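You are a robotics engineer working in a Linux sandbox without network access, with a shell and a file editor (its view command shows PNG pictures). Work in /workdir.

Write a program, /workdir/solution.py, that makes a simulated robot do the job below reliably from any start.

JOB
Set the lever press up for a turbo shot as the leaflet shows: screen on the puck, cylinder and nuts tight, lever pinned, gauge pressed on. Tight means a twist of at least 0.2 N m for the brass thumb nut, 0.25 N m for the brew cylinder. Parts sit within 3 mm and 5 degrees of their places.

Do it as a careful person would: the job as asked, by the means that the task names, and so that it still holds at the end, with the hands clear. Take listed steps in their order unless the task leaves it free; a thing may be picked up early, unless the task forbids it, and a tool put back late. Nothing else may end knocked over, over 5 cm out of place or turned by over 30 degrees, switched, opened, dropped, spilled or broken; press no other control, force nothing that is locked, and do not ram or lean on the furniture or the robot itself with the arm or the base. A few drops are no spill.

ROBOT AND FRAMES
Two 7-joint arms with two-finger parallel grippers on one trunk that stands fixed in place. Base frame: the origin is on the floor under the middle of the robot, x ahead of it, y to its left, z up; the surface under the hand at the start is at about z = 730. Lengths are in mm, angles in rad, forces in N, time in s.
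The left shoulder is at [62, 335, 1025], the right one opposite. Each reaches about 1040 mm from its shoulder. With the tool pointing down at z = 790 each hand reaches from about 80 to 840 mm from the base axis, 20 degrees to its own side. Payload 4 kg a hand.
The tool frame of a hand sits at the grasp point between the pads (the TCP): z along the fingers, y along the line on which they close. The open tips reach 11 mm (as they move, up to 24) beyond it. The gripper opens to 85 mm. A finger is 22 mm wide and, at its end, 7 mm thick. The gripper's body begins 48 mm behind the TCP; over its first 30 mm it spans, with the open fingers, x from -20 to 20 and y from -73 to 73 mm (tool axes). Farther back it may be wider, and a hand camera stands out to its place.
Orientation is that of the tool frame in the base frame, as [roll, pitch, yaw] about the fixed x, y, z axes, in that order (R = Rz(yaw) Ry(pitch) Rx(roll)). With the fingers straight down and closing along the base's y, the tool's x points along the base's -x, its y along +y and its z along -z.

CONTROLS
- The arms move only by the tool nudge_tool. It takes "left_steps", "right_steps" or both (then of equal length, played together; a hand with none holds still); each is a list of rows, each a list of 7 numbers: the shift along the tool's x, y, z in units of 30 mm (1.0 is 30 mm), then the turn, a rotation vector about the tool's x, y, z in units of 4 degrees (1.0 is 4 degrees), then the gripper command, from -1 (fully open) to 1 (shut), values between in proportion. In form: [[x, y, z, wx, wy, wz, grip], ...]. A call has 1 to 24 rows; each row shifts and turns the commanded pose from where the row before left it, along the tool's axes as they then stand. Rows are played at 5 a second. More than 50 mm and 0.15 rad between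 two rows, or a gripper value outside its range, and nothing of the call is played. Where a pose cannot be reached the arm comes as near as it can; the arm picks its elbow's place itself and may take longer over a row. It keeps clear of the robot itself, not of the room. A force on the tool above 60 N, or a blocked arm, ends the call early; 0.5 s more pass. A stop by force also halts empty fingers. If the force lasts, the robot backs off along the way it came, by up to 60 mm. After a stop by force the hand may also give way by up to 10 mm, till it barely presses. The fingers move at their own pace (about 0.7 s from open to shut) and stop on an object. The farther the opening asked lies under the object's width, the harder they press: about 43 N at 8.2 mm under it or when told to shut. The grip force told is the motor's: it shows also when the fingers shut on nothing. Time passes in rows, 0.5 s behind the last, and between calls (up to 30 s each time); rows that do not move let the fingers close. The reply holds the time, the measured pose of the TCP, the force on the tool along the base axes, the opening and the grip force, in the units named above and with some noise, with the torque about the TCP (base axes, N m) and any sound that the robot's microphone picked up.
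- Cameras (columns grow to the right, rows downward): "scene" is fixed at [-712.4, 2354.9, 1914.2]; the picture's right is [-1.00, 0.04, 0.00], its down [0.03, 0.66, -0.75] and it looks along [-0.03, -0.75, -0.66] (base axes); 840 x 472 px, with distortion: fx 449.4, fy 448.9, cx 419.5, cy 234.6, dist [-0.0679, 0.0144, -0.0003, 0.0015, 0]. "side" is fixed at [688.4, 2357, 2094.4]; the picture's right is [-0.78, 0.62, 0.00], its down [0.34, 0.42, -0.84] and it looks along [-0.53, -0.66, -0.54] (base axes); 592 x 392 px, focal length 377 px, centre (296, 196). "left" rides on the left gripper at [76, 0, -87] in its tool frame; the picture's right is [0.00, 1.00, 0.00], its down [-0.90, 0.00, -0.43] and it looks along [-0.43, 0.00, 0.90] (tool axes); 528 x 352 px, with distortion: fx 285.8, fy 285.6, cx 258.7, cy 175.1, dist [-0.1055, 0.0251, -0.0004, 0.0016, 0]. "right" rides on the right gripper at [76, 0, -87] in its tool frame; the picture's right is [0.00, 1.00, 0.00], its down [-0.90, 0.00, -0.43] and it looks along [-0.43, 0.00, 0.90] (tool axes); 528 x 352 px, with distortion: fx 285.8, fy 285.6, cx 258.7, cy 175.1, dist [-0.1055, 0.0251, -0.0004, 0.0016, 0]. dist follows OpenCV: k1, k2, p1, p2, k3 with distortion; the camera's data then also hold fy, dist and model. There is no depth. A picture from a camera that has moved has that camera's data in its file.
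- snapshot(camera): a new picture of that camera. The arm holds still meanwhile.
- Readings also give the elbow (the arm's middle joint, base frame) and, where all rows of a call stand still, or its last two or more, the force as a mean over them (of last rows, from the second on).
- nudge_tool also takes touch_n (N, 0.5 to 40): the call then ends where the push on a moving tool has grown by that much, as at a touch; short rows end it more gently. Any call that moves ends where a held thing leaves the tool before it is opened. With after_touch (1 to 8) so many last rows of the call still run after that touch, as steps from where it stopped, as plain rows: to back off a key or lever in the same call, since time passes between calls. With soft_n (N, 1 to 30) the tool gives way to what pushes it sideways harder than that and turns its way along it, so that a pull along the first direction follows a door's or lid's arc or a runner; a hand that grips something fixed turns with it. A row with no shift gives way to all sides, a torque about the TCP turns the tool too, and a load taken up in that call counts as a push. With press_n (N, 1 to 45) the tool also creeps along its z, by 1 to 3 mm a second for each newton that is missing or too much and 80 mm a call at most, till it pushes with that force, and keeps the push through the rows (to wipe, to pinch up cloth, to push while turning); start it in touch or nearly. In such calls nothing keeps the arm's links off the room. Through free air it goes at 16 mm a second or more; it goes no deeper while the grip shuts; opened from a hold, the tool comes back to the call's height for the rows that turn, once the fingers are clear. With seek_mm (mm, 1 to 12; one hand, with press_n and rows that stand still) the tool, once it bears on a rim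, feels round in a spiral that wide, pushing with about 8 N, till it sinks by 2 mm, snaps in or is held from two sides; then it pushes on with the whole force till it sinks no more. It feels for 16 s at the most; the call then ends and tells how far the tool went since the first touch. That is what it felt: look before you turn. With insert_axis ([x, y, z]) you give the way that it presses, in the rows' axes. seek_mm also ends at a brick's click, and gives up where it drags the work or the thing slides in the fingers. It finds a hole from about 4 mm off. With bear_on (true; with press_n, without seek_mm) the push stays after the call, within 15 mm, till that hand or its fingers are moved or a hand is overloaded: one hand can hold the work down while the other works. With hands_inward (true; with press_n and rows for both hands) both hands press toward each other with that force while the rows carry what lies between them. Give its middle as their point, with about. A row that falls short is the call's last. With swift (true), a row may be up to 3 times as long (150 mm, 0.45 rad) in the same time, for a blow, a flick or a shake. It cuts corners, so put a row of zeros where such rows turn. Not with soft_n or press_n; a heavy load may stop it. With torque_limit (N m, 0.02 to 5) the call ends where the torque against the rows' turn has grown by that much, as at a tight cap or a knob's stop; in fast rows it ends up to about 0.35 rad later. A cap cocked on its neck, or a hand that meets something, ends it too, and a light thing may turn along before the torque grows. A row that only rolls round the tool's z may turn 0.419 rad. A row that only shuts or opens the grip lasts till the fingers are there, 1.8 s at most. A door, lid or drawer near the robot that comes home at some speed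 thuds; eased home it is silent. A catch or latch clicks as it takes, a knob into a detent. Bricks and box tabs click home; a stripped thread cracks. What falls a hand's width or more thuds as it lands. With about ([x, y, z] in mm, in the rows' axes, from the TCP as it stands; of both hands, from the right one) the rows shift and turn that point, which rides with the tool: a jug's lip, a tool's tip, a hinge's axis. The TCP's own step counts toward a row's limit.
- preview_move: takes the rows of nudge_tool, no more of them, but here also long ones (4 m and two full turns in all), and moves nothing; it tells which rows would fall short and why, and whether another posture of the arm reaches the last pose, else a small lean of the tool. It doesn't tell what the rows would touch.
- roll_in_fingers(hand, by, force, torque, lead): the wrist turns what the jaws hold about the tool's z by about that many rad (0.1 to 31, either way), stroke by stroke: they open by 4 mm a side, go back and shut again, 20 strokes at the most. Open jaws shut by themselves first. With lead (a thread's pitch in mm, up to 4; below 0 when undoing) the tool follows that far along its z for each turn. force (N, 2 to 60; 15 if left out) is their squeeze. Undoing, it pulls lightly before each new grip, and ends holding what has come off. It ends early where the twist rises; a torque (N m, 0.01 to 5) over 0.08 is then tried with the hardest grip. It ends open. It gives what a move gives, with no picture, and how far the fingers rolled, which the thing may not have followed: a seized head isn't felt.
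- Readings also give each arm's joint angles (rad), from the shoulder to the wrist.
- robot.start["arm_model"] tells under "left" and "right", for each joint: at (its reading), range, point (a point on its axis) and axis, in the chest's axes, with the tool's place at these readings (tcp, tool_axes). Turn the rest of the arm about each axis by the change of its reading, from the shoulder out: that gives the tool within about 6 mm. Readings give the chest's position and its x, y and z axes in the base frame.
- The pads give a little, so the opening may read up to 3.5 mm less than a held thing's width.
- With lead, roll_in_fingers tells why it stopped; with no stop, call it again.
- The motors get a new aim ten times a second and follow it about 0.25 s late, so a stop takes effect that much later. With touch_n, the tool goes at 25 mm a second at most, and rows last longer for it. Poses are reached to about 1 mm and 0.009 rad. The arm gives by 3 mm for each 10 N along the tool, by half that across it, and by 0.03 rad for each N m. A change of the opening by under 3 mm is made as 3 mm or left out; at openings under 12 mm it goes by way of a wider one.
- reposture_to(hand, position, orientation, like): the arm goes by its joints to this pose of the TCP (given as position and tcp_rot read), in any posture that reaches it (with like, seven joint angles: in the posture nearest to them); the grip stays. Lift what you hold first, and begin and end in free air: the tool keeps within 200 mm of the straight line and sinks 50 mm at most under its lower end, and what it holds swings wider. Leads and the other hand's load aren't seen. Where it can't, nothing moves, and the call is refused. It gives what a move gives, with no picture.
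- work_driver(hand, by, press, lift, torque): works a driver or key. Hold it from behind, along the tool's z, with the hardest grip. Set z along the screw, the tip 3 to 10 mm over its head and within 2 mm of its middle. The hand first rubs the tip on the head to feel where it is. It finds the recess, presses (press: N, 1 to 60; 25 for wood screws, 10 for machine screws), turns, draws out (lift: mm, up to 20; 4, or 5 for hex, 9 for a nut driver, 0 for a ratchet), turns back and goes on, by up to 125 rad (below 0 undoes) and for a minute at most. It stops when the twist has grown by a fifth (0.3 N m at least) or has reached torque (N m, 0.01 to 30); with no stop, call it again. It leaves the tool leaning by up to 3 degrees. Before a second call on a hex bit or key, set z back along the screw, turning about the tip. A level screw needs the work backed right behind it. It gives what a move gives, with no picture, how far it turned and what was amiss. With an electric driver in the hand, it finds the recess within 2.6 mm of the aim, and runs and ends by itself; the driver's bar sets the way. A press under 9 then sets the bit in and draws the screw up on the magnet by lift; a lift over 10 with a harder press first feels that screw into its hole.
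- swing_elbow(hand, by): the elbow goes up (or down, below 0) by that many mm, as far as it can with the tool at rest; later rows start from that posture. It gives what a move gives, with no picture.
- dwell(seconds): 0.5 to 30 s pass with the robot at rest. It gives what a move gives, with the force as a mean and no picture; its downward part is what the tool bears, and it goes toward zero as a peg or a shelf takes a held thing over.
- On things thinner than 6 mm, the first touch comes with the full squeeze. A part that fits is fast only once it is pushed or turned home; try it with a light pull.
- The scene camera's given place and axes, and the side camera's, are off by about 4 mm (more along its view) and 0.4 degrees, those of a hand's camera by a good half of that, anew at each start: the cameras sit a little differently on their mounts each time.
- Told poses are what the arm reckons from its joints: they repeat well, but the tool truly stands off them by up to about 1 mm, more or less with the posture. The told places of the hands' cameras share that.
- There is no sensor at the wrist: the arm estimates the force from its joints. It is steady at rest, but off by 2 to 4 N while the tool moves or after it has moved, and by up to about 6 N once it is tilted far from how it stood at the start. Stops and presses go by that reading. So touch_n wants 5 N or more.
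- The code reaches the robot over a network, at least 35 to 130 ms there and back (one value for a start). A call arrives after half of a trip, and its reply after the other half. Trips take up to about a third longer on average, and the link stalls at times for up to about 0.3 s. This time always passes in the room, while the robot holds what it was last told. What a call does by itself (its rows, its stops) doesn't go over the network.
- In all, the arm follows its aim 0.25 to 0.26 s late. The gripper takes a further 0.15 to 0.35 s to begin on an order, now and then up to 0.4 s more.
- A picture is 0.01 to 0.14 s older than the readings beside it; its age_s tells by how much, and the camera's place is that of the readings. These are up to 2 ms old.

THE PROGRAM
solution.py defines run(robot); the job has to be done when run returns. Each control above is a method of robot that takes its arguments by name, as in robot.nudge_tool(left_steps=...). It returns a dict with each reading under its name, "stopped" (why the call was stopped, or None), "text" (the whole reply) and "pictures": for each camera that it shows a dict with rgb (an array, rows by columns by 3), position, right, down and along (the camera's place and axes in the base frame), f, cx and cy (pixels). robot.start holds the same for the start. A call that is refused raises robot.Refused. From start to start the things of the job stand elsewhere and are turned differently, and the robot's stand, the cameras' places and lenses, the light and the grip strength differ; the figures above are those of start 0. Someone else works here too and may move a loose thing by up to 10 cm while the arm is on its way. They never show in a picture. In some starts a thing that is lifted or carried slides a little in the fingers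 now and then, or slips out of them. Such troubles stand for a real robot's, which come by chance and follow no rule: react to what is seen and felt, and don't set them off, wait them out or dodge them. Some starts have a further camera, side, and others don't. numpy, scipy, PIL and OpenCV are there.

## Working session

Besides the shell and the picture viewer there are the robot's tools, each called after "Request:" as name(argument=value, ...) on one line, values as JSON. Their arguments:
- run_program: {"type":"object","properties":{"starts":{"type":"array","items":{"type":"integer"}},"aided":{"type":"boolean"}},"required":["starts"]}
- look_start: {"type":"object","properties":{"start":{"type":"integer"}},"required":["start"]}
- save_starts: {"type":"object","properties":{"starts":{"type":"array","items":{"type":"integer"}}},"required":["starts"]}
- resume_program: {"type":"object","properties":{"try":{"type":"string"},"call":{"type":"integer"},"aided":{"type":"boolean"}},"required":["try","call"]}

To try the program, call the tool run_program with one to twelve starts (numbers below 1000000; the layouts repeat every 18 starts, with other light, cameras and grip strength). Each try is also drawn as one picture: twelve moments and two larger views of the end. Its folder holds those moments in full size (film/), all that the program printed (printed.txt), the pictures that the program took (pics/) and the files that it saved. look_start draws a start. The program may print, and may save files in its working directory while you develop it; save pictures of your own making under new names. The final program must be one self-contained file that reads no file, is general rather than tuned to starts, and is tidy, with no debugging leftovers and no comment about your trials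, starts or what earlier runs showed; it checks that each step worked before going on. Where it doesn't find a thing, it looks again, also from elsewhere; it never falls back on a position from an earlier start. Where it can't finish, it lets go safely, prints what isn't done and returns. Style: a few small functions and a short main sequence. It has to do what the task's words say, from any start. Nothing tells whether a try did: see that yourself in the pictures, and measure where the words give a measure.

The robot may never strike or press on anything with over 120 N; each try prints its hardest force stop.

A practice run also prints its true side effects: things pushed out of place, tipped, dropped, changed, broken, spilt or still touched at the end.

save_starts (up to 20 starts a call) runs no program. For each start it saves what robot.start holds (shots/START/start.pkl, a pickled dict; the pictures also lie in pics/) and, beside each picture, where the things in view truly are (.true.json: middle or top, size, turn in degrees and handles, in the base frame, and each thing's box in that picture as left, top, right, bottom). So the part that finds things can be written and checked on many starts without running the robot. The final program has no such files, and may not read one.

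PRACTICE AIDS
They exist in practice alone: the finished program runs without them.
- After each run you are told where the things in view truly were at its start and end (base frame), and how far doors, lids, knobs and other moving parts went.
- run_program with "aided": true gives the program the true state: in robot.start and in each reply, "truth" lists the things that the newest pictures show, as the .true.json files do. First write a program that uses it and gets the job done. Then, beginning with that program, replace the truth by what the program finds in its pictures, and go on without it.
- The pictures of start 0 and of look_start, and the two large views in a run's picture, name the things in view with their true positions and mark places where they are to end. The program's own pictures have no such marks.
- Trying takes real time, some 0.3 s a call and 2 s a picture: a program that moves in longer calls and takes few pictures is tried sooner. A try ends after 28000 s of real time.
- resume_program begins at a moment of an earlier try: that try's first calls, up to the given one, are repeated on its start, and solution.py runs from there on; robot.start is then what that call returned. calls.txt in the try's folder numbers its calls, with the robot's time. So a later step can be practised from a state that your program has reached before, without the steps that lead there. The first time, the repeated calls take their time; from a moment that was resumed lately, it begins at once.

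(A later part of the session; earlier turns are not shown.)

```bash
cd /workdir && cat src/f_grasps.py src/i_look.py
```

```text
# ---------------------------------------------------------------- choosing a hand and a grasp

Grasp = collections.namedtuple("Grasp", "pose width opening cost")
Plan = collections.namedtuple("Plan", "cost hand grasp taken placed")

SPINS = [rz(angle) for angle in range(0, 360, 15)]
ALIKE = {"pillar": SPINS + [at(z=110) @ rx(180) @ spin for spin in SPINS],
         "nut": SPINS + [at(z=14) @ rx(180) @ spin for spin in SPINS],
         "screen": SPINS + [at(z=2) @ rx(180) @ spin for spin in SPINS],
         "glass": SPINS, "basket": SPINS, "cylinder": SPINS, "piston": SPINS,
         "pin": [ry(angle) for angle in range(0, 360, 15)], "lever": [at(), rx(180)]}


def grasps(point, depth, width, turns=(0,), leans=(0,), spare=14, cost=0.0):
    """Grasps with the fingertips some way past a point, leaning about the line on which they close."""
    return [Grasp(at(*point) @ rz(turn) @ ry(lean) @ DOWN @ at(z=depth - tip(width)),
                  width, min(width + spare, 85), cost + abs(lean) / 60)
            for turn in turns for lean in leans]


LEANS, SLIGHT, STEEP = (0, 15, -15, 30, -30), (0, 8, -8, 16, -16), (45, -45, 60, -60)
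ALONG, ACROSS, AROUND = (0, 180), (90, -90), range(0, 360, 15)
GRASPS = {
    "scale": grasps((0, 0, 12), 8, 58, ACROSS, LEANS),
    "glass": grasps((0, 0, 26), 14, 54, leans=LEANS, spare=13),
    "pillar": grasps((0, 0, 96), 18, 21.5, leans=LEANS, spare=16) + grasps((0, 0, 85), 2, 21.5, leans=STEEP, cost=1),
    "bridge": grasps((POST_X, 0, 98), 18, 16, ACROSS, LEANS, spare=16)
    + grasps((POST_X, 0, 70), 4, 16, ACROSS, STEEP, cost=1),
    "nut": grasps((0, 0, 7), 5, 27.5) + grasps((0, 0, 7), 3, 27.5, spare=10, cost=1),
    "portafilter": grasps((0, -68, 31), 16, 21, ACROSS, LEANS) + grasps((0, -68, 31), 5, 21, ACROSS, LEANS, cost=1),
    "basket": grasps((0, 0, 22), 9, 59.3, leans=SLIGHT, spare=12),
    "screen": grasps((0, 0, 1), 4, 49, leans=SLIGHT, spare=12),
    "cylinder": grasps((0, 0, 48), 16, 57.4, leans=SLIGHT, spare=12),
    "piston": grasps((0, 0, 76), 15, 11, spare=16) + grasps((0, 0, 75), 5, 11, leans=(30, -30, *STEEP), cost=0.5),
    "lever": [grasp for turn, lean, cost in ((180, -30, 0), (180, -15, 0.3), (180, -45, 0.3), (180, 0, 0.8),
                                             (0, 45, 1), (0, 30, 1.3))
              for grasp in grasps((90, 0, 0), 8 - abs(lean) / 8, 21.6, [turn], [lean], cost=cost)],
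    "pin": grasps((0, -19.5, 0), 6, 15.6, [90]) + grasps((0, -19.5, 0), 6, 15.6, [-90], cost=0.3),
    "gauge": grasps((0, 0, 16), 9, 39.3, AROUND) + grasps((0, 0, 16), 6, 39.3, AROUND, LEANS[1:], cost=0.5),
}
PINCHES = {
    "scale": [(at(0, y, 7) @ rz(90), 58, False) for y in (0, -15, 15)],
    "glass": [(at(z=24), 54, True)],
    "pillar": [(at(z=z), 21.5, True) for z in (60, 75, 90)],
    "bridge": [(at(POST_X, 0, z) @ rz(turn), width, False) for z in (45, 90) for turn, width in ((0, 12.5), (90, 16))]
    + [(at(60 * k, 0, 6), 21.6, False) for k in SIDES],
    "nut": [(at(z=9), 27.5, True)],
    "portafilter": [(at(0, y, 32) @ ALONG_Y, 21, True) for y in (-68, -85)] + [(at(z=23), 68, True)],
    "basket": [(at(z=21), 59.3, True), (at(z=6), 53.2, True)],
    "screen": [(at(z=1), 49, True)],
    "cylinder": [(at(z=z), 57.4, True) for z in (30, 45)] + [(at(z=6), 69.2, True)],
    "piston": [(at(z=76), 11, True), (at(z=33), 16, True), (at(z=7), 44.6, True)],
    "lever": [(at(x), 22, False) for x in (65, 90)] + [(at(x) @ ALONG_X, 22, True) for x in (112, 130, 150)],
    "pin": [(at(y=-15) @ ALONG_Y, 15.6, True), (at(), 42, False)],
    "gauge": [(at(z=15), 39.3, True)],
}


def alike(part, *poses):
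    """A run of poses for a part, in each of the ways round in which the part looks the same."""
    return [[pose @ turn for pose in poses] for turn in ALIKE.get(part.kind, [at()])]


def awkwardness(hand, poses):
    """How hard a run of tool poses is on the arm, or None if it cannot do them."""
    if max(tilt(pose @ DOWN) for pose in poses) > 100:
        return None
    ease = min(map(hand.ease, poses))
    if ease < 0:
        return None
    rolls = np.array([hand.posture(pose)[1][6] for pose in poses])
    if np.abs(np.diff(rolls)).max() > 2:
        return None
    return 2 * max(1 - ease, 0) + 0.15 * abs(rolls.mean()) + tilt(poses[0] @ DOWN) / 90


def best_run(cell, hand, part, grasp, runs, limit=np.inf):
    """Of several runs of poses for a part, the one that suits this hand and grasp best: its cost and first pose."""
    tools = [[pose @ grasp.pose for pose in (*run, run[0] @ grasp.pose @ at(z=-HOVER) @ inv(grasp.pose))]
             for run in runs]
    rated = [(awkwardness(hand, poses), i) for i, poses in enumerate(tools)]
    best = limit, None
    for cost, i in sorted(pair for pair in rated if pair[0] is not None):
        if cost >= best[0]:
            break
        room = cell.clearance(hand, tools[i], grasp.opening, ignore=[part], enough=8)
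        if room > 0.5 and cost + (8 - room) / 3 < best[0]:
            best = cost + (8 - room) / 3, runs[i][0]
    return best


def choose(cell, part, runs, hands, styles):
    """The best way to take a part and bring it through one of these runs of poses, whose first is its place."""
    best = Plan(np.inf, None, None, None, None)
    for grasp, hand in itertools.product(sorted(styles, key=lambda grasp: grasp.cost), hands):
        if grasp.cost < best.cost:
            taking, taken = best_run(cell, hand, part, grasp, alike(part, part.pose), best.cost - grasp.cost)
            if taken is not None:
                placing, placed = best_run(cell, hand, part, grasp, runs, best.cost - grasp.cost - taking)
                if placed is not None:
                    best = Plan(grasp.cost + taking + placing, hand, grasp, taken, placed)
    return best if best.hand else None


def least_tilted(part, grasp):
    """The attitude nearest to upright in which a part can be put down with this grasp."""
    axis, hand = unit(np.cross(grasp.pose[:3, 2], DOWNWARD)), apply(grasp.pose, hand_points(grasp.opening))
    attitudes = (spun(axis * np.radians(angle)) for angle in np.arange(max(tilt(grasp.pose @ DOWN) - 55, 0), 180, 6))
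    return next((pose for pose in attitudes if apply(pose, hand)[:, 2].min() > part.foot(pose) - 1.5), at())


def pinched(part, pinch, style):
    """The grasp across a pinch with this turn about it, lean, depth, shift along the pads and spare opening."""
    (frame, width, is_round), (turn, lean, depth, shift, spare) = pinch, style
    pose = frame @ rz(turn if is_round else 180 * round(turn / 180)) @ ry(lean) @ at(shift, 0, depth - tip(width))
    cost = max(7 - depth, 0) / 4 + abs(shift) / 20 + max(12 - spare, 0) / 6
    return Grasp(pose, width, min(width + spare, 85), cost + np.linalg.norm(frame[:3, 3] - part.middle) / 80)


def rated(cell, hand, part, taken, grasp):
    """The plan to take a part with this grasp; it costs 100 and more if the hand has no room."""
    tools = [taken @ grasp.pose, taken @ grasp.pose @ at(z=-HOVER)]
    cost = awkwardness(hand, tools)
    if cost is None:
        return Plan(np.inf, hand, grasp, taken, None)
    room = cell.clearance(hand, tools, grasp.opening, [part], 8)
    closing = [(grasp.width + 1.5, 0)] + [(grasp.opening - 4, back) for back in (0, 12, 25)]
    around = min(part.clearance(apply(tools[0] @ at(z=-back), hand_points(width)), 1) for width, back in closing)
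    clash = max(0.5 - room, 0) + max(-around, 0)
    cost += grasp.cost + (8 - room) / 3 + tilt(grasp.pose @ DOWN) / 90 + min(tilt(least_tilted(part, grasp)) / 5, 2.5)
    return Plan(cost + (100 + 3 * clash) * (clash > 0), hand, grasp, taken, None)


def improvise(cell, part):
    """A plan to take a part however it lies or is held: the best of many random grasps, varied to get better."""
    low, high = np.array([(-400, -400, 1.5, -7, 6), (400, 400, 14, 7, 18)])
    choices = [hand for hand in cell.hands if not hand.load], PINCHES[part.kind], alike(part, part.pose)
    held, random, tried = any(hand.load is part for hand in cell.hands), cell.random, []
    while len(tried) < 400:
        hand, pinch, (taken,) = (options[random.integers(len(options))] for options in choices)
        grasp = pinched(part, pinch, style := random.uniform(low, high))
        if tilt((at() if held else taken) @ grasp.pose @ DOWN) < random.uniform(10, 90):
            tried.append((rated(cell, hand, part, taken, grasp), pinch, style))
    for _ in range(800):
        plan, pinch, style = sorted(tried, key=lambda entry: entry[0].cost)[random.integers(len(tried)) // 40]
        style = (style + random.uniform() * random.normal(0, (12, 12, 3, 3, 3))).clip(low, high)
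        tried.append((rated(cell, plan.hand, part, plan.taken, pinched(part, pinch, style)), pinch, style))
    return min((plan for plan, _, _ in tried if plan.cost < 100), key=lambda plan: plan.cost, default=None)


def under_handle(cell, points):
    """Whether the portafilter's handle, once it is in the press, is in the way of a hand above these points."""
    x, y, _ = apply(inv(cell["base"].pose), points).T
    return ((np.abs(x) < 55) & (-185 < y) & (y < 0)).any()


def free_places(cell, hand):
    """Poses on bare stretches of the board into which a hand can put its load, the handiest first."""
    part, grasp, board = hand.load, hand.grasp._replace(pose=inv(hand.hold)), cell["board"]
    centred = least_tilted(part, grasp) @ at(*-part.middle)
    centred, things = raised(centred, -part.foot(centred)), cell.things(part, board)
    shadow = apply(centred, part.points[::len(part.points) // 100 + 1])
    spots = [board.pose @ at(x, y) for x in range(-375, 376, 30) for y in range(-120, 121, 30)]
    spots.sort(key=lambda spot: np.hypot(spot[0, 3] - 430, spot[1, 3] / 2) + gap(spot, part.frame)[0] / 3)
    for room, spot, turn in itertools.product((32, 14), spots, SPINS[::2]):
        points, place = apply(spot @ turn, shadow), spot @ turn @ centred
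        on_board = apply(inv(board.pose), points)
        if ((np.abs(on_board[:, :2]) < (410, 150)).all() and not under_handle(cell, points)
                and distance(board.solids[1:], on_board).min() > room / 2
                and all(thing.clearance(points, room) == room for thing in things)
                and best_run(cell, hand, part, grasp, [[raised(place, 5)]], 60 / room + 1.5)[1] is not None):
            yield place


# ---------------------------------------------------------------- looking around

def look(hand):
    return View(hand, hand.robot.snapshot(camera=hand.side)["pictures"][hand.side])


def calibrate(hand, views):
    """Finds the board's colour in a hand's pictures and, from where its open fingers show, how its camera sits."""
    views = [copy.copy(view) for view in views if view.hand is hand]
    tones = np.vstack([view.tones[::3, ::3].reshape(-1, 3) for view in views])
    tones = tones[tones[:, 0] > np.median(tones[:, 0]) - 0.5]
    warmth = tones[:, 1] + tones[:, 2]
    hand.wood = commonest(tones, np.median(tones[warmth > np.percentile(warmth, 75)], axis=0), (0.35, 0.05, 0.07))
    for view in views:
        view.tool, view.gripper = np.eye(4), []
    pads = Part("pads", np.eye(4))
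    fit([pads], views, MOUNT, [1.2, 1.2, 2.6, 0.13, 0.13, 0.13])
    hand.mount = inv(pads.pose) @ MOUNT


def look_down(cell, spots):
    """Pictures from high above these spots, each by the empty hand that gets there best."""
    hands, views = [hand for hand in cell.hands if not hand.load], []
    overhead = [at(max(x, 270), y, 1110) @ rz(-90) @ rx(180) @ inv(MOUNT) for x, y in spots]
    for hand in hands:
        hand.width = 85
        for pose in overhead:
            if hand is max(hands, key=lambda hand: hand.sign * pose[1, 3]):
                pose = next((pose for pose in (raised(pose, mm) for mm in (0, 50, 100))
                             if hand.ease(pose) > 0 and cell.clearance(hand, [pose]) > 20), None)
                if pose is not None:
                    cell.travel(hand, pose)
                    views.append(look(hand))
        cell.park(hand)
    return views


def scan_around(views, x, y, reach):
    """A scan of the stretch around a place, where a part may also lie on the press or on another part."""
    return Scan(views, (x - reach, y - reach), (x + reach, y + reach), (TABLE_Z, *BOARD_Z + np.array([0, 9, 24, 39])))


def look_around(cell, x, y):
    return scan_around(look_down(cell, [(x - 70, y - 70), (x - 70, y + 70), (x + 50, y)]), x, y, 240)


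def survey(cell, shift=(0, 0)):
    """Looks over the whole table and finds all loose parts anew."""
    spots = [(x, y * side) for side in SIDES for y, xs in ((390, (290, 455, 620)), (130, (620, 455, 290))) for x in xs]
    views = look_down(cell, np.add(spots, shift))
    for hand in cell.hands:
        if hand.wood is None:
            calibrate(hand, views)
    for part in cell.loose():
        part.lose()
    find(Scan(views, (150, -660), (900, 660)), cell.parts, cell.parts)


def study(cell, part):
    """Looks closely at a part from several sides, to make sure that it is there and how it lies."""
    point, views = part.frame[:3, 3], []
    for hand in sorted(cell.hands, key=lambda hand: -hand.sign * point[1]):
        if not hand.load:
            hand.width = 85
            while len(views) < 3 and viewpoint(cell, hand, point, AROUND[::2], (58, 70), 190 + part.size / 3, views):
                views.append(look(hand))
            cell.park(hand)
    if views:
        merit, pose = identify(scan_around(views, *point[:2], 90 + part.size / 2), part.kind, cell.things(part))
        part.pose = pose if merit > 0.8 * SURE[part.kind] else None
    part.studied = part.pose is not None
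    return part.studied


def follow_hints(cell, part):
    """Studies the places where the last search saw something like the part; returns whether it is there."""
    places = []
    for part.pose in part.hints:
        if len(places) < 3 and all(gap(place, part.frame)[0] > 60 for place in places):
            places.append(part.frame)
            if study(cell, part):
                return True
    part.pose = None
    return False


def locate(cell, part):
    """Looks for a lost part, by turns around where it was last seen and all over the table from new places."""
    part.searches += 1
    if part.last_seen is not None and part.searches % 2:
        find(look_around(cell, *part.last_seen), [part], cell.parts)
        if follow_hints(cell, part):
            return
    survey(cell, apply(rz(130 * part.searches), np.array([50, 0, 0]))[:2] * (part.searches > 1))
    if part.pose is None if part.kind in FIXTURES else not follow_hints(cell, part):
        raise Trouble(f"the {part.kind} is nowhere to be seen")


def locate_press(cell):
    base = cell["base"]
    old, scan = base.pose, look_around(cell, *base.pose[:2, 3])
    base.pose = None
    find(scan, [base], [cell["board"]])
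    cell.move_press(old if base.pose is None else base.pose)


def viewpoint(cell, hand, point, azimuths, elevations, distance, unlike=()):
    """Brings the hand to where its camera looks at a point from one of these directions, and not as these views do."""
    poses = [at(*point) @ rz(azimuth) @ ry(90 + elevation) @ rz(roll) @ at(z=-distance) @ inv(hand.mount)
             for azimuth in azimuths for elevation in elevations for roll in (90, -90)]
    for pose in sorted(poses, key=lambda pose: gap(hand.pose, pose)[1]):
        new = all(unit(point - view.camera[:3, 3]) @ (pose @ hand.mount)[:3, 2] < 0.85 for view in unlike)
        if new and hand.ease(pose) > 0.2 and cell.clearance(hand, [pose]) > 15:
            with contextlib.suppress(NoWay):
                cell.travel(hand, pose)
                return True
    return False


def refit_press(cell, views, point, mate=None):
    """Shifts the press to where the views show this point of it (base's frame), as its mate has it."""
    press, base = cell.press(), cell["base"]
    old = base.pose
    fit(press, views, base.pose @ at(z=point[2] / 2), [2, 2, 0.7, 0.15, 0.15, 0.7], cell.things(*press))
    if likeness(press, views, cell.things(*press))[0] < PRESS_SEEN:
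        cell.move_press(old)
        return False
    mate = mate or base
    if mate is not base:
        fit_edges([mate], views, mate.pose, [0.7, 0.7, 0.2, 0.01, 0.01, 0.2], cell.things(mate))
    level = rz(heading((mate if mate.kind == "bridge" else base).pose))
    x, y, _ = apply(mate.pose @ inv(mate.seat), point) - apply(level, point)
    cell.move_press(at(x, y, BOARD_Z) @ level)
    return True


def refit_load(cell, hand, views):
    """Measures how the held part lies in the fingers, in which it may have slid or tipped."""
    part, things = hand.load, cell.things(hand.load)
    pads, held = hand.pose @ at(z=tip(hand.grasp.width) - 6), part.pose
    fit_edges([part], views, pads, [0.6, 0.3, 0.4, 0.4, 0.7, 0.5], things)
    fits = [(likeness([part], views, things)[0] + SLIDE_SEEN, part.pose)]
    for slid in np.arange(0, max(part.top() - pads[2, 3], 1), 10):
        part.pose = raised(held, -slid)
        fit([part], views, pads, [3, 0.4, 4, 0.6, 5, 0.8], things)
        fits.append((likeness([part], views, things)[0], part.pose))
    part.pose = max(fits, key=lambda pair: pair[0])[1]
    if part.kind == "gauge":
        read_needle(part, views)
    hand.hold = inv(hand.pose) @ part.pose


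def misfit(cell, part, views, mm=1.5):
    """How well the views show a part of the press near its seat, how far off it (mm, degrees), and its pose."""
    seated, things = part.pose, cell.things(part)
    fit([part], views, part.frame, part.play(mm), things)
    found, merit, part.pose = part.pose, likeness([part], views, things)[0], seated
    return (merit, *gap(found @ at(*part.middle), part.frame), found)


def inspect(cell, hand, part):
    """Checks that a part sits in its seat, from several sides if in doubt; if it does not, it counts as loose."""
    views, enough = [], 0.6 * SURE[part.kind]
    while not views or len(views) < 3 and viewpoint(cell, hand, part.frame[:3, 3], AROUND[::2], (55, 70), 200, views):
        views.append(look(hand))
        refit_press(cell, views, (part.seat @ at(*part.middle))[:3, 3])
        merit, mm, degrees, found = near = misfit(cell, part, views)
        if merit > enough and mm < 2.8 and degrees < 4:
            return
    wide = misfit(cell, part, views, 6)
    merit, mm, degrees, found = wide if wide[0] > near[0] + 0.1 else near
    if merit < 0.7 * enough:
        part.lose()
        raise Trouble(f"the {part.kind} is not in its seat")
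    if mm > 4 or degrees > 6:
        part.seat, part.pose = None, found
        raise Trouble(f"the {part.kind} sits askew")
```

```bash
cd /workdir && cat src/b_solid.py src/c_parts.py
```

```text
# ---------------------------------------------------------------- solids

class Solid:
    """An upright prism over a rounded rectangle or a circle, perhaps bored or tapered."""

    def __init__(self, paint, half, corner, lo, hi, frame=None, bore=0.0, taper=0.0, edges="lsh"):
        self.paint, self.corner, self.lo, self.hi = paint, corner, lo, hi
        self.core = np.array(half, float) - corner
        self.frame = np.eye(4) if frame is None else frame
        self.local = inv(self.frame)
        self.bore, self.taper, self.edges = bore, taper, edges
        self.rim, self.outward = self.perimeter()

    def perimeter(self, spacing=2.5):
        points, normals = [], []
        arc = int(np.ceil(max(self.corner * np.pi / 2 / spacing, 3) - 0.3)) if self.corner else 0
        for quarter in range(4):
            turn = rz(90 * quarter)[:2, :2]
            a, b = self.core if quarter % 2 == 0 else self.core[::-1]
            side = int(np.ceil(2 * b / spacing - 0.3))
            for share in (np.arange(side) + 0.5) / max(side, 1):
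                points.append(turn @ [a + self.corner, b * (2 * share - 1)])
                normals.append(turn[:, 0])
            for angle in (np.arange(arc) + 0.5) / max(arc, 1) * np.pi / 2:
                normals.append(turn @ [np.cos(angle), np.sin(angle)])
                points.append(turn @ [a, b] + self.corner * normals[-1])
        return np.array(points), np.array(normals)

    def ring(self, z):
        flat = self.rim + self.outward * self.taper * (z - self.lo)
        return np.c_[flat, np.full(len(flat), z)]

    def distance(self, points):
        p = apply(self.local, points)
        u, v = np.abs(p[..., 0]) - self.core[0], np.abs(p[..., 1]) - self.core[1]
        across = np.hypot(np.maximum(u, 0), np.maximum(v, 0)) + np.minimum(np.maximum(u, v), 0)
        across -= self.corner + self.taper * (np.clip(p[..., 2], self.lo, self.hi) - self.lo)
        if self.bore:
            across = np.maximum(across, self.bore - np.hypot(p[..., 0], p[..., 1]))
        along = np.maximum(self.lo - p[..., 2], p[..., 2] - self.hi)
        outside = np.hypot(np.maximum(across, 0), np.maximum(along, 0))
        return outside + np.minimum(np.maximum(across, along), 0)

    def depth_crossed(self, points, eye):
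        """How far the line of sight from each point to the eye runs inside the solid."""
        p = apply(self.local, points)
        way = apply(self.local, eye) - p + 1e-7
        half = self.core + self.corner - 0.1
        a, b = ([*-half, self.lo + 0.1] - p) / way, ([*half, self.hi - 0.1] - p) / way
        flat = (way[:, :2] ** 2).sum(axis=1)
        nearest = -(p[:, :2] * way[:, :2]).sum(axis=1) / flat
        miss = ((p[:, :2] + nearest[:, None] * way[:, :2]) ** 2).sum(axis=1)
        outer, inner = (np.sqrt(np.maximum(radius**2 - miss, 0) / flat)
                        for radius in (np.hypot(*self.core) + self.corner - 0.1, self.bore * 1.02))
        enter = np.maximum(np.minimum(a, b).max(axis=1).clip(0), nearest - outer)
        leave = np.minimum(np.maximum(a, b).min(axis=1).clip(None, 1), nearest + outer)
        hollow = np.minimum(leave, nearest + inner) - np.maximum(enter, nearest - inner)
        return (leave - enter - hollow.clip(0)) * np.linalg.norm(way, axis=1)

    def outline(self, eye):
        """Points and directions of the low rim (l), sides (s), high rim (h) and bore, seen from eye."""
        eye = apply(self.local, eye)
        around = np.c_[-self.outward[:, 1], self.outward[:, 0], np.zeros(len(self.rim))]
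        points, tangents = [np.zeros((0, 3))], [np.zeros((0, 3))]
        for mark, z in (("l", self.lo), ("h", self.hi)):
            if mark in self.edges:
                points.append(self.ring(z))
                tangents.append(around)
            if self.bore and mark.upper() in self.edges:
                some = slice(None, None, 1 if self.bore > 10 else 2)
                points.append(np.c_[self.outward * self.bore, np.full(len(around), z)][some])
                tangents.append(around[some])
        if "s" in self.edges:
            count = int(np.ceil((self.hi - self.lo) / 2.5 - 0.3)) or 1
            z = self.lo + (self.hi - self.lo) * (np.arange(count) + 0.5) / count
            radius = self.corner + self.taper * (z - self.lo)
            radius_at_eye = self.corner + self.taper * (eye[2] - self.lo)
            for signs, turn in itertools.product(((1, 1), (1, -1), (-1, 1), (-1, -1)), (1, -1)):
                to_eye = eye[:2] - self.core * signs
                cosine = radius_at_eye / max(np.linalg.norm(to_eye), 1e-6)
                angle = np.arctan2(to_eye[1], to_eye[0]) + turn * np.arccos(np.clip(cosine, -1, 1))
                normal = np.array([np.cos(angle), np.sin(angle)])
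                if abs(cosine) < 0.95 and (normal * signs >= 0).all():
                    points.append(np.c_[self.core * signs + radius[:, None] * normal, z])
                    tangents.append(np.tile([*(normal * self.taper), 1], (count, 1)))
        return apply(self.frame, np.vstack(points)), np.vstack(tangents) @ self.frame[:3, :3].T

    def skin(self, spacing):
        """Evenly spread points of the surface, with their normals."""
        step = max(1, round(spacing / 2.5))
        rings = max(1, round((self.hi - self.lo) / spacing))
        walls = [self.lo + (self.hi - self.lo) * (i + 0.5) / rings for i in range(rings)]
        sideways = np.c_[self.outward, np.zeros(len(self.rim))]
        points = [self.ring(z)[i % step::step] for i, z in enumerate(walls)]
        normals = [sideways[i % step::step] for i in range(rings)]
        for z, up in ((self.lo, -1), (self.hi, 1)):
            half = self.core + self.corner + self.taper * (z - self.lo)
            counts = np.maximum(np.round(2 * half / spacing), 1).astype(int)
            axes = [h * ((np.arange(n) + 0.5) / n * 2 - 1) for h, n in zip(half, counts)]
            grid = np.array([(x, y, z) for x in axes[0] for y in axes[1]])
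            grid = grid[self.distance(apply(self.frame, grid)) < 1e-6]
            points.append(grid)
            normals.append(np.tile([0, 0, up], (len(grid), 1)))
        return apply(self.frame, np.vstack(points)), np.vstack(normals) @ self.frame[:3, :3].T


class Wire:
    """A line through these corners that shows as an edge, but hides nothing and is in nobody's way."""

    paint = None

    def __init__(self, *corners):
        points, tangents = [], []
        for a, b in itertools.pairwise(np.array(corners, float)):
            count = int(np.linalg.norm(b - a) / 2 + 0.7)
            points += [a + (b - a) * (i + 0.5) / count for i in range(count)]
            tangents += [unit(b - a)] * count
        self.edge = np.array(points), np.array(tangents)

    def outline(self, eye):
        return self.edge


def disc(paint, radius, lo, hi, frame=None, **more):
    return Solid(paint, (radius, radius), radius, lo, hi, frame, **more)


def block(paint, xs, ys, zs, corner=0.0, **more):
    half = (xs[1] - xs[0]) / 2, (ys[1] - ys[0]) / 2
    return Solid(paint, half, corner, *zs, at(sum(xs) / 2, sum(ys) / 2), **more)


def distance(solids, points):
    return np.min([solid.distance(points) for solid in solids], axis=0)


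def hidden(solids, points, eye):
    """Which points have one of the solids between them and the eye."""
    blocked = np.zeros(len(points), bool)
    for solid in solids:
        if solid.paint not in (None, "glass"):
            blocked |= solid.depth_crossed(points, eye) > 0.2
    return blocked


# ---------------------------------------------------------------- the parts
# Every part's frame has x to the right, y to the back and z up, as it sits in the finished press.

ALONG_X, ALONG_Y = ry(90), rx(-90)
SIDES = (-1, 1)
ROD_X, ROD_TOP, POST_X, HINGE_Z, NEEDLE = 100, 163, -54, 106, 220
TULIP = (0, 16.5), (16, 27.4), (29, 27), (48, 22.3), (61.7, 24.1)

SHAPES = {
    "base": [block("black", (-120, 120), (-78.5, 61.5), (7, 24), 12)]
    + [disc("steel", 3.7, 24, ROD_TOP, at(ROD_X * k), edges="sh") for k in SIDES],
    "scale": [block("steel", (-28.8, 28.8), (-50, 50), (0, 13.4), 7.2),
              block("grey", (-26.8, 26.8), (-22.6, 47), (13.4, 14.8), 5, edges="h"),
              block("black", (-25, 25), (-44, -28.2), (13.4, 13.9), edges="h")],
    "glass": [disc("glass", radius, lo, hi, taper=(upper - radius) / (hi - lo), edges=edges)
              for ((lo, radius), (hi, upper)), edges in zip(itertools.pairwise(TULIP), ("ls", "ls", "s", "sh"))],
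    "pillar": [disc("walnut", 10.7, 0, 110, bore=4.5, edges="lshLH")],
    "bridge": [disc("red", 42.7, 0, 12, bore=31.25, edges="lshH"),
               block("red", (POST_X - 7.7, POST_X + 7.7), (-6.25, 6.25), (12, 101), edges="s"),
               disc("red", 7.3, -6.25, 6.25, at(POST_X, 0, HINGE_Z) @ ALONG_Y, bore=3.5, edges="lshLH")]
    + [block("red", sorted((35 * k, 94 * k)), (-10.8, 10.8), (0, 12), edges="lh") for k in SIDES]
    + [disc("red", 11.9, 0, 12, at(ROD_X * k), bore=4.55, edges="lshH") for k in SIDES]
    + [block("red", sorted((6.7 * k, 12.9 * k)), (-41, -36), (12, 22.6), edges="sh") for k in SIDES],
    "nut": [disc("brass", 13.6, 0, 13.8, bore=4.1, edges="lshLH")],
    "portafilter": [disc("steel", 30.6, 0, 21, bore=27.6, edges="ls"), disc("steel", 34, 21, 25, bore=27.6),
                    disc("steel", 31.1, 25, 43.5, bore=27.7, edges="shH"),
                    block("steel", (-4.8, 4.8), (-55.5, -31), (26, 35.5), edges="lh"),
                    disc("black", 10.7, -106.5, -55.5, at(z=31.8) @ ALONG_Y),
                    disc("orange", 10.8, -140, -109, at(z=31.8) @ ALONG_Y)],
    "basket": [disc("steel", 26.6, 0, 22.7, bore=25.7, edges="ls"), disc("coffee", 25.6, 0.5, 18, edges=""),
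               disc("steel", 29.8, 22.7, 23.6, bore=25.7, edges="hH")],
    "screen": [disc("grey", 24.6, 0, 1.6, edges="h")],
    "cylinder": [disc("steel", 34.6, 0, 11.4), disc("black", 28.6, 11.4, 56, bore=22.7, edges="lshH")],
    "piston": [disc("pale", 22.3, 0, 13.8), disc("steel", 8, 13.8, 52, edges="s"),
               disc("steel", 15.1, 52, 60), disc("steel", 5.5, 60, 85.5, edges="sh")],
    "lever": [block("steel", (85, 99), (-11, 11), (-7, 7)), disc("walnut", 10.9, 99, 201, ALONG_X)]
    + [block("steel", (5, 85), sorted((7.4 * k, 11.1 * k)), (-6.8, 6.8), edges="lh") for k in SIDES]
    + [disc("steel", 7, *sorted((7.4 * k, 11.1 * k)), ALONG_Y, bore=3.5, edges="lshLH") for k in SIDES],
    "pin": [disc("brass", 7.9, -21, -7, ALONG_Y), disc("steel", 2.9, -7, 21, ALONG_Y, edges="sh")],
    "gauge": [disc("brass", 8.7, 0, 9, bore=5.6, edges="ls"), disc("steel", 19.6, 9, 20.5, edges="ls"),
              disc("pale", 18, 20.5, 22, edges="h")],
    "pads": [Wire((9.1, 42.4 * k, 9.9), (-10.2, 42.4 * k, 9.9), (-10.2, 42.4 * k, -24.5)) for k in SIDES]
    + [Wire(*((9.1, y * k, z) for y, z in ((45.4, 9.9), (45.4, -24.8), (50.7, -24.8), (50.7, 9.9), (42.4, 9.9))))
       for k in SIDES],
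    "board": [block("wood", (-419.5, 419.5), (-159.5, 159.5), (-30, 0), 12, edges="h"),
              disc("rest", 4.8, 0, 7, at(372, 110), edges="h"), disc("rest", 12.5, 0, 11, at(365, -100), edges="")]
    + [Solid("rest", half, 0, 0, height, at(x, y), edges="h") for x, y, half, height in (
        (-353.5, 25.5, (5, 15), 8), (-208.5, 25.5, (5, 15), 8), (140, 122, (5, 15), 12), (295, 122, (5, 15), 9),
        (60, -100.5, (8, 5.5), 12), (60, -126, (8, 6), 2), (175, -128, (8.5, 5.7), 22))],
    "leaflet": [Solid("paper", (216, 1), 0, 0, 90, rx(-31), edges="ls"),
                Solid("unseen", (222, 25), 0, 0, 320, rx(-31) @ at(0, 26), edges="")],
}
FIXTURES = ("board", "leaflet", "base")
AXES = {"glass": 2, "pillar": 2, "nut": 2, "basket": 2, "screen": 2, "cylinder": 2, "piston": 2, "gauge": 2, "pin": 1}


@functools.cache
def surface(kind, spacing):
    """Points of a part's surface, their normals and their paints."""
    skins = [(*solid.skin(spacing), solid.paint) for solid in SHAPES[kind] if solid.paint]
    return (np.vstack([np.zeros((0, 3))] + [points for points, _, _ in skins]),
            np.vstack([np.zeros((0, 3))] + [normals for _, normals, _ in skins]),
            np.array([paint for points, _, paint in skins for _ in points]))


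class Part:
    def __init__(self, kind, pose=None):
        self.kind, self.pose, self.shape = kind, pose, SHAPES[kind]
        self.seat = self.origin = self.last_seen = self.over = None
        self.searches = self.misses = 0
        self.hints, self.studied = [], False
        self.solids = [solid for solid in self.shape if solid.paint]
        self.points = surface(kind, 5)[0]
        self.box = self.points.min(axis=0, initial=0) - 3, self.points.max(axis=0, initial=0) + 3
        self.middle, self.size = np.mean(self.box, axis=0), np.linalg.norm(self.box[1] - self.box[0])

    @property
    def frame(self):
        """The part's axes, through its middle."""
        return self.pose @ at(*self.middle)

    @property
    def leans(self):
        return np.abs(self.pose[2, :3]).max() < np.cos(np.radians(12))

    def play(self, mm):
        """The shifts and turns along the part's axes that move its surface by about so much."""
        half = (self.box[1] - self.box[0]) / 2
        turns = np.degrees(1.3 * mm / np.sqrt(half @ half - half**2))
        if self.kind in AXES:
            turns[AXES[self.kind]] = 1e-3
        return np.r_[mm * np.where(half > 4 * np.median(half), 3, 1), turns]

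    def lose(self):
        self.last_seen, self.pose, self.seat, self.studied = self.frame[:2, 3], None, None, False

    def fell_near(self, place):
        """Whether the part was lost over this place, and has not been looked for there."""
        over, self.over = self.over, None
        return over is not None and np.linalg.norm(over - place[:2, 3]) < 40

    def top(self):
        return apply(self.pose, self.points)[:, 2].max()

    def foot(self, pose):
        """The height at which the part stands in this pose."""
        return pose[2, 3] if self.kind in FIXTURES else apply(pose, self.points)[:, 2].min()

    def clearance(self, points, enough):
        """The least distance of these points from the part, if that is under enough."""
        p = apply(inv(self.pose), points)
        p = p[((p > self.box[0] - enough) & (p < self.box[1] + enough)).all(axis=1)]
        return min(distance(self.solids, p).min(), enough) if len(p) else enough

    def hides(self, points, eye):
        way = eye - points
        to_middle = apply(self.pose, self.middle) - points
        share = ((to_middle * way).sum(axis=1) / (way * way).sum(axis=1)).clip(0, 1)
        near = np.linalg.norm(to_middle - share[:, None] * way, axis=1) < self.size / 2
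        if near.any():
            local = inv(self.pose)
            near[near] = hidden(self.solids, apply(local, points[near]), apply(local, eye))
        return near

    def outline(self, eye):
        """Points of the part's edges as seen from eye, hidden or not, and the edges' directions."""
        points, tangents = zip(*(solid.outline(apply(inv(self.pose), eye)) for solid in self.shape))
        return apply(self.pose, np.vstack(points)), np.vstack(tangents) @ self.pose[:3, :3].T

    def patches(self, eye):
        """Points that face the eye, and their paints; steel that mirrors the table is left out."""
        points, normals, paints = surface(self.kind, 3 if self.size < 80 else 5 if self.size < 500 else 10)
        points, normals = apply(self.pose, points), normals @ self.pose[:3, :3].T
        facing = (unit(eye - points) * normals).sum(axis=1) > 0.3
        facing &= (paints != "unseen") & ((paints != "steel") | (normals[:, 2] > 0.7))
        return points[facing], paints[facing]
```

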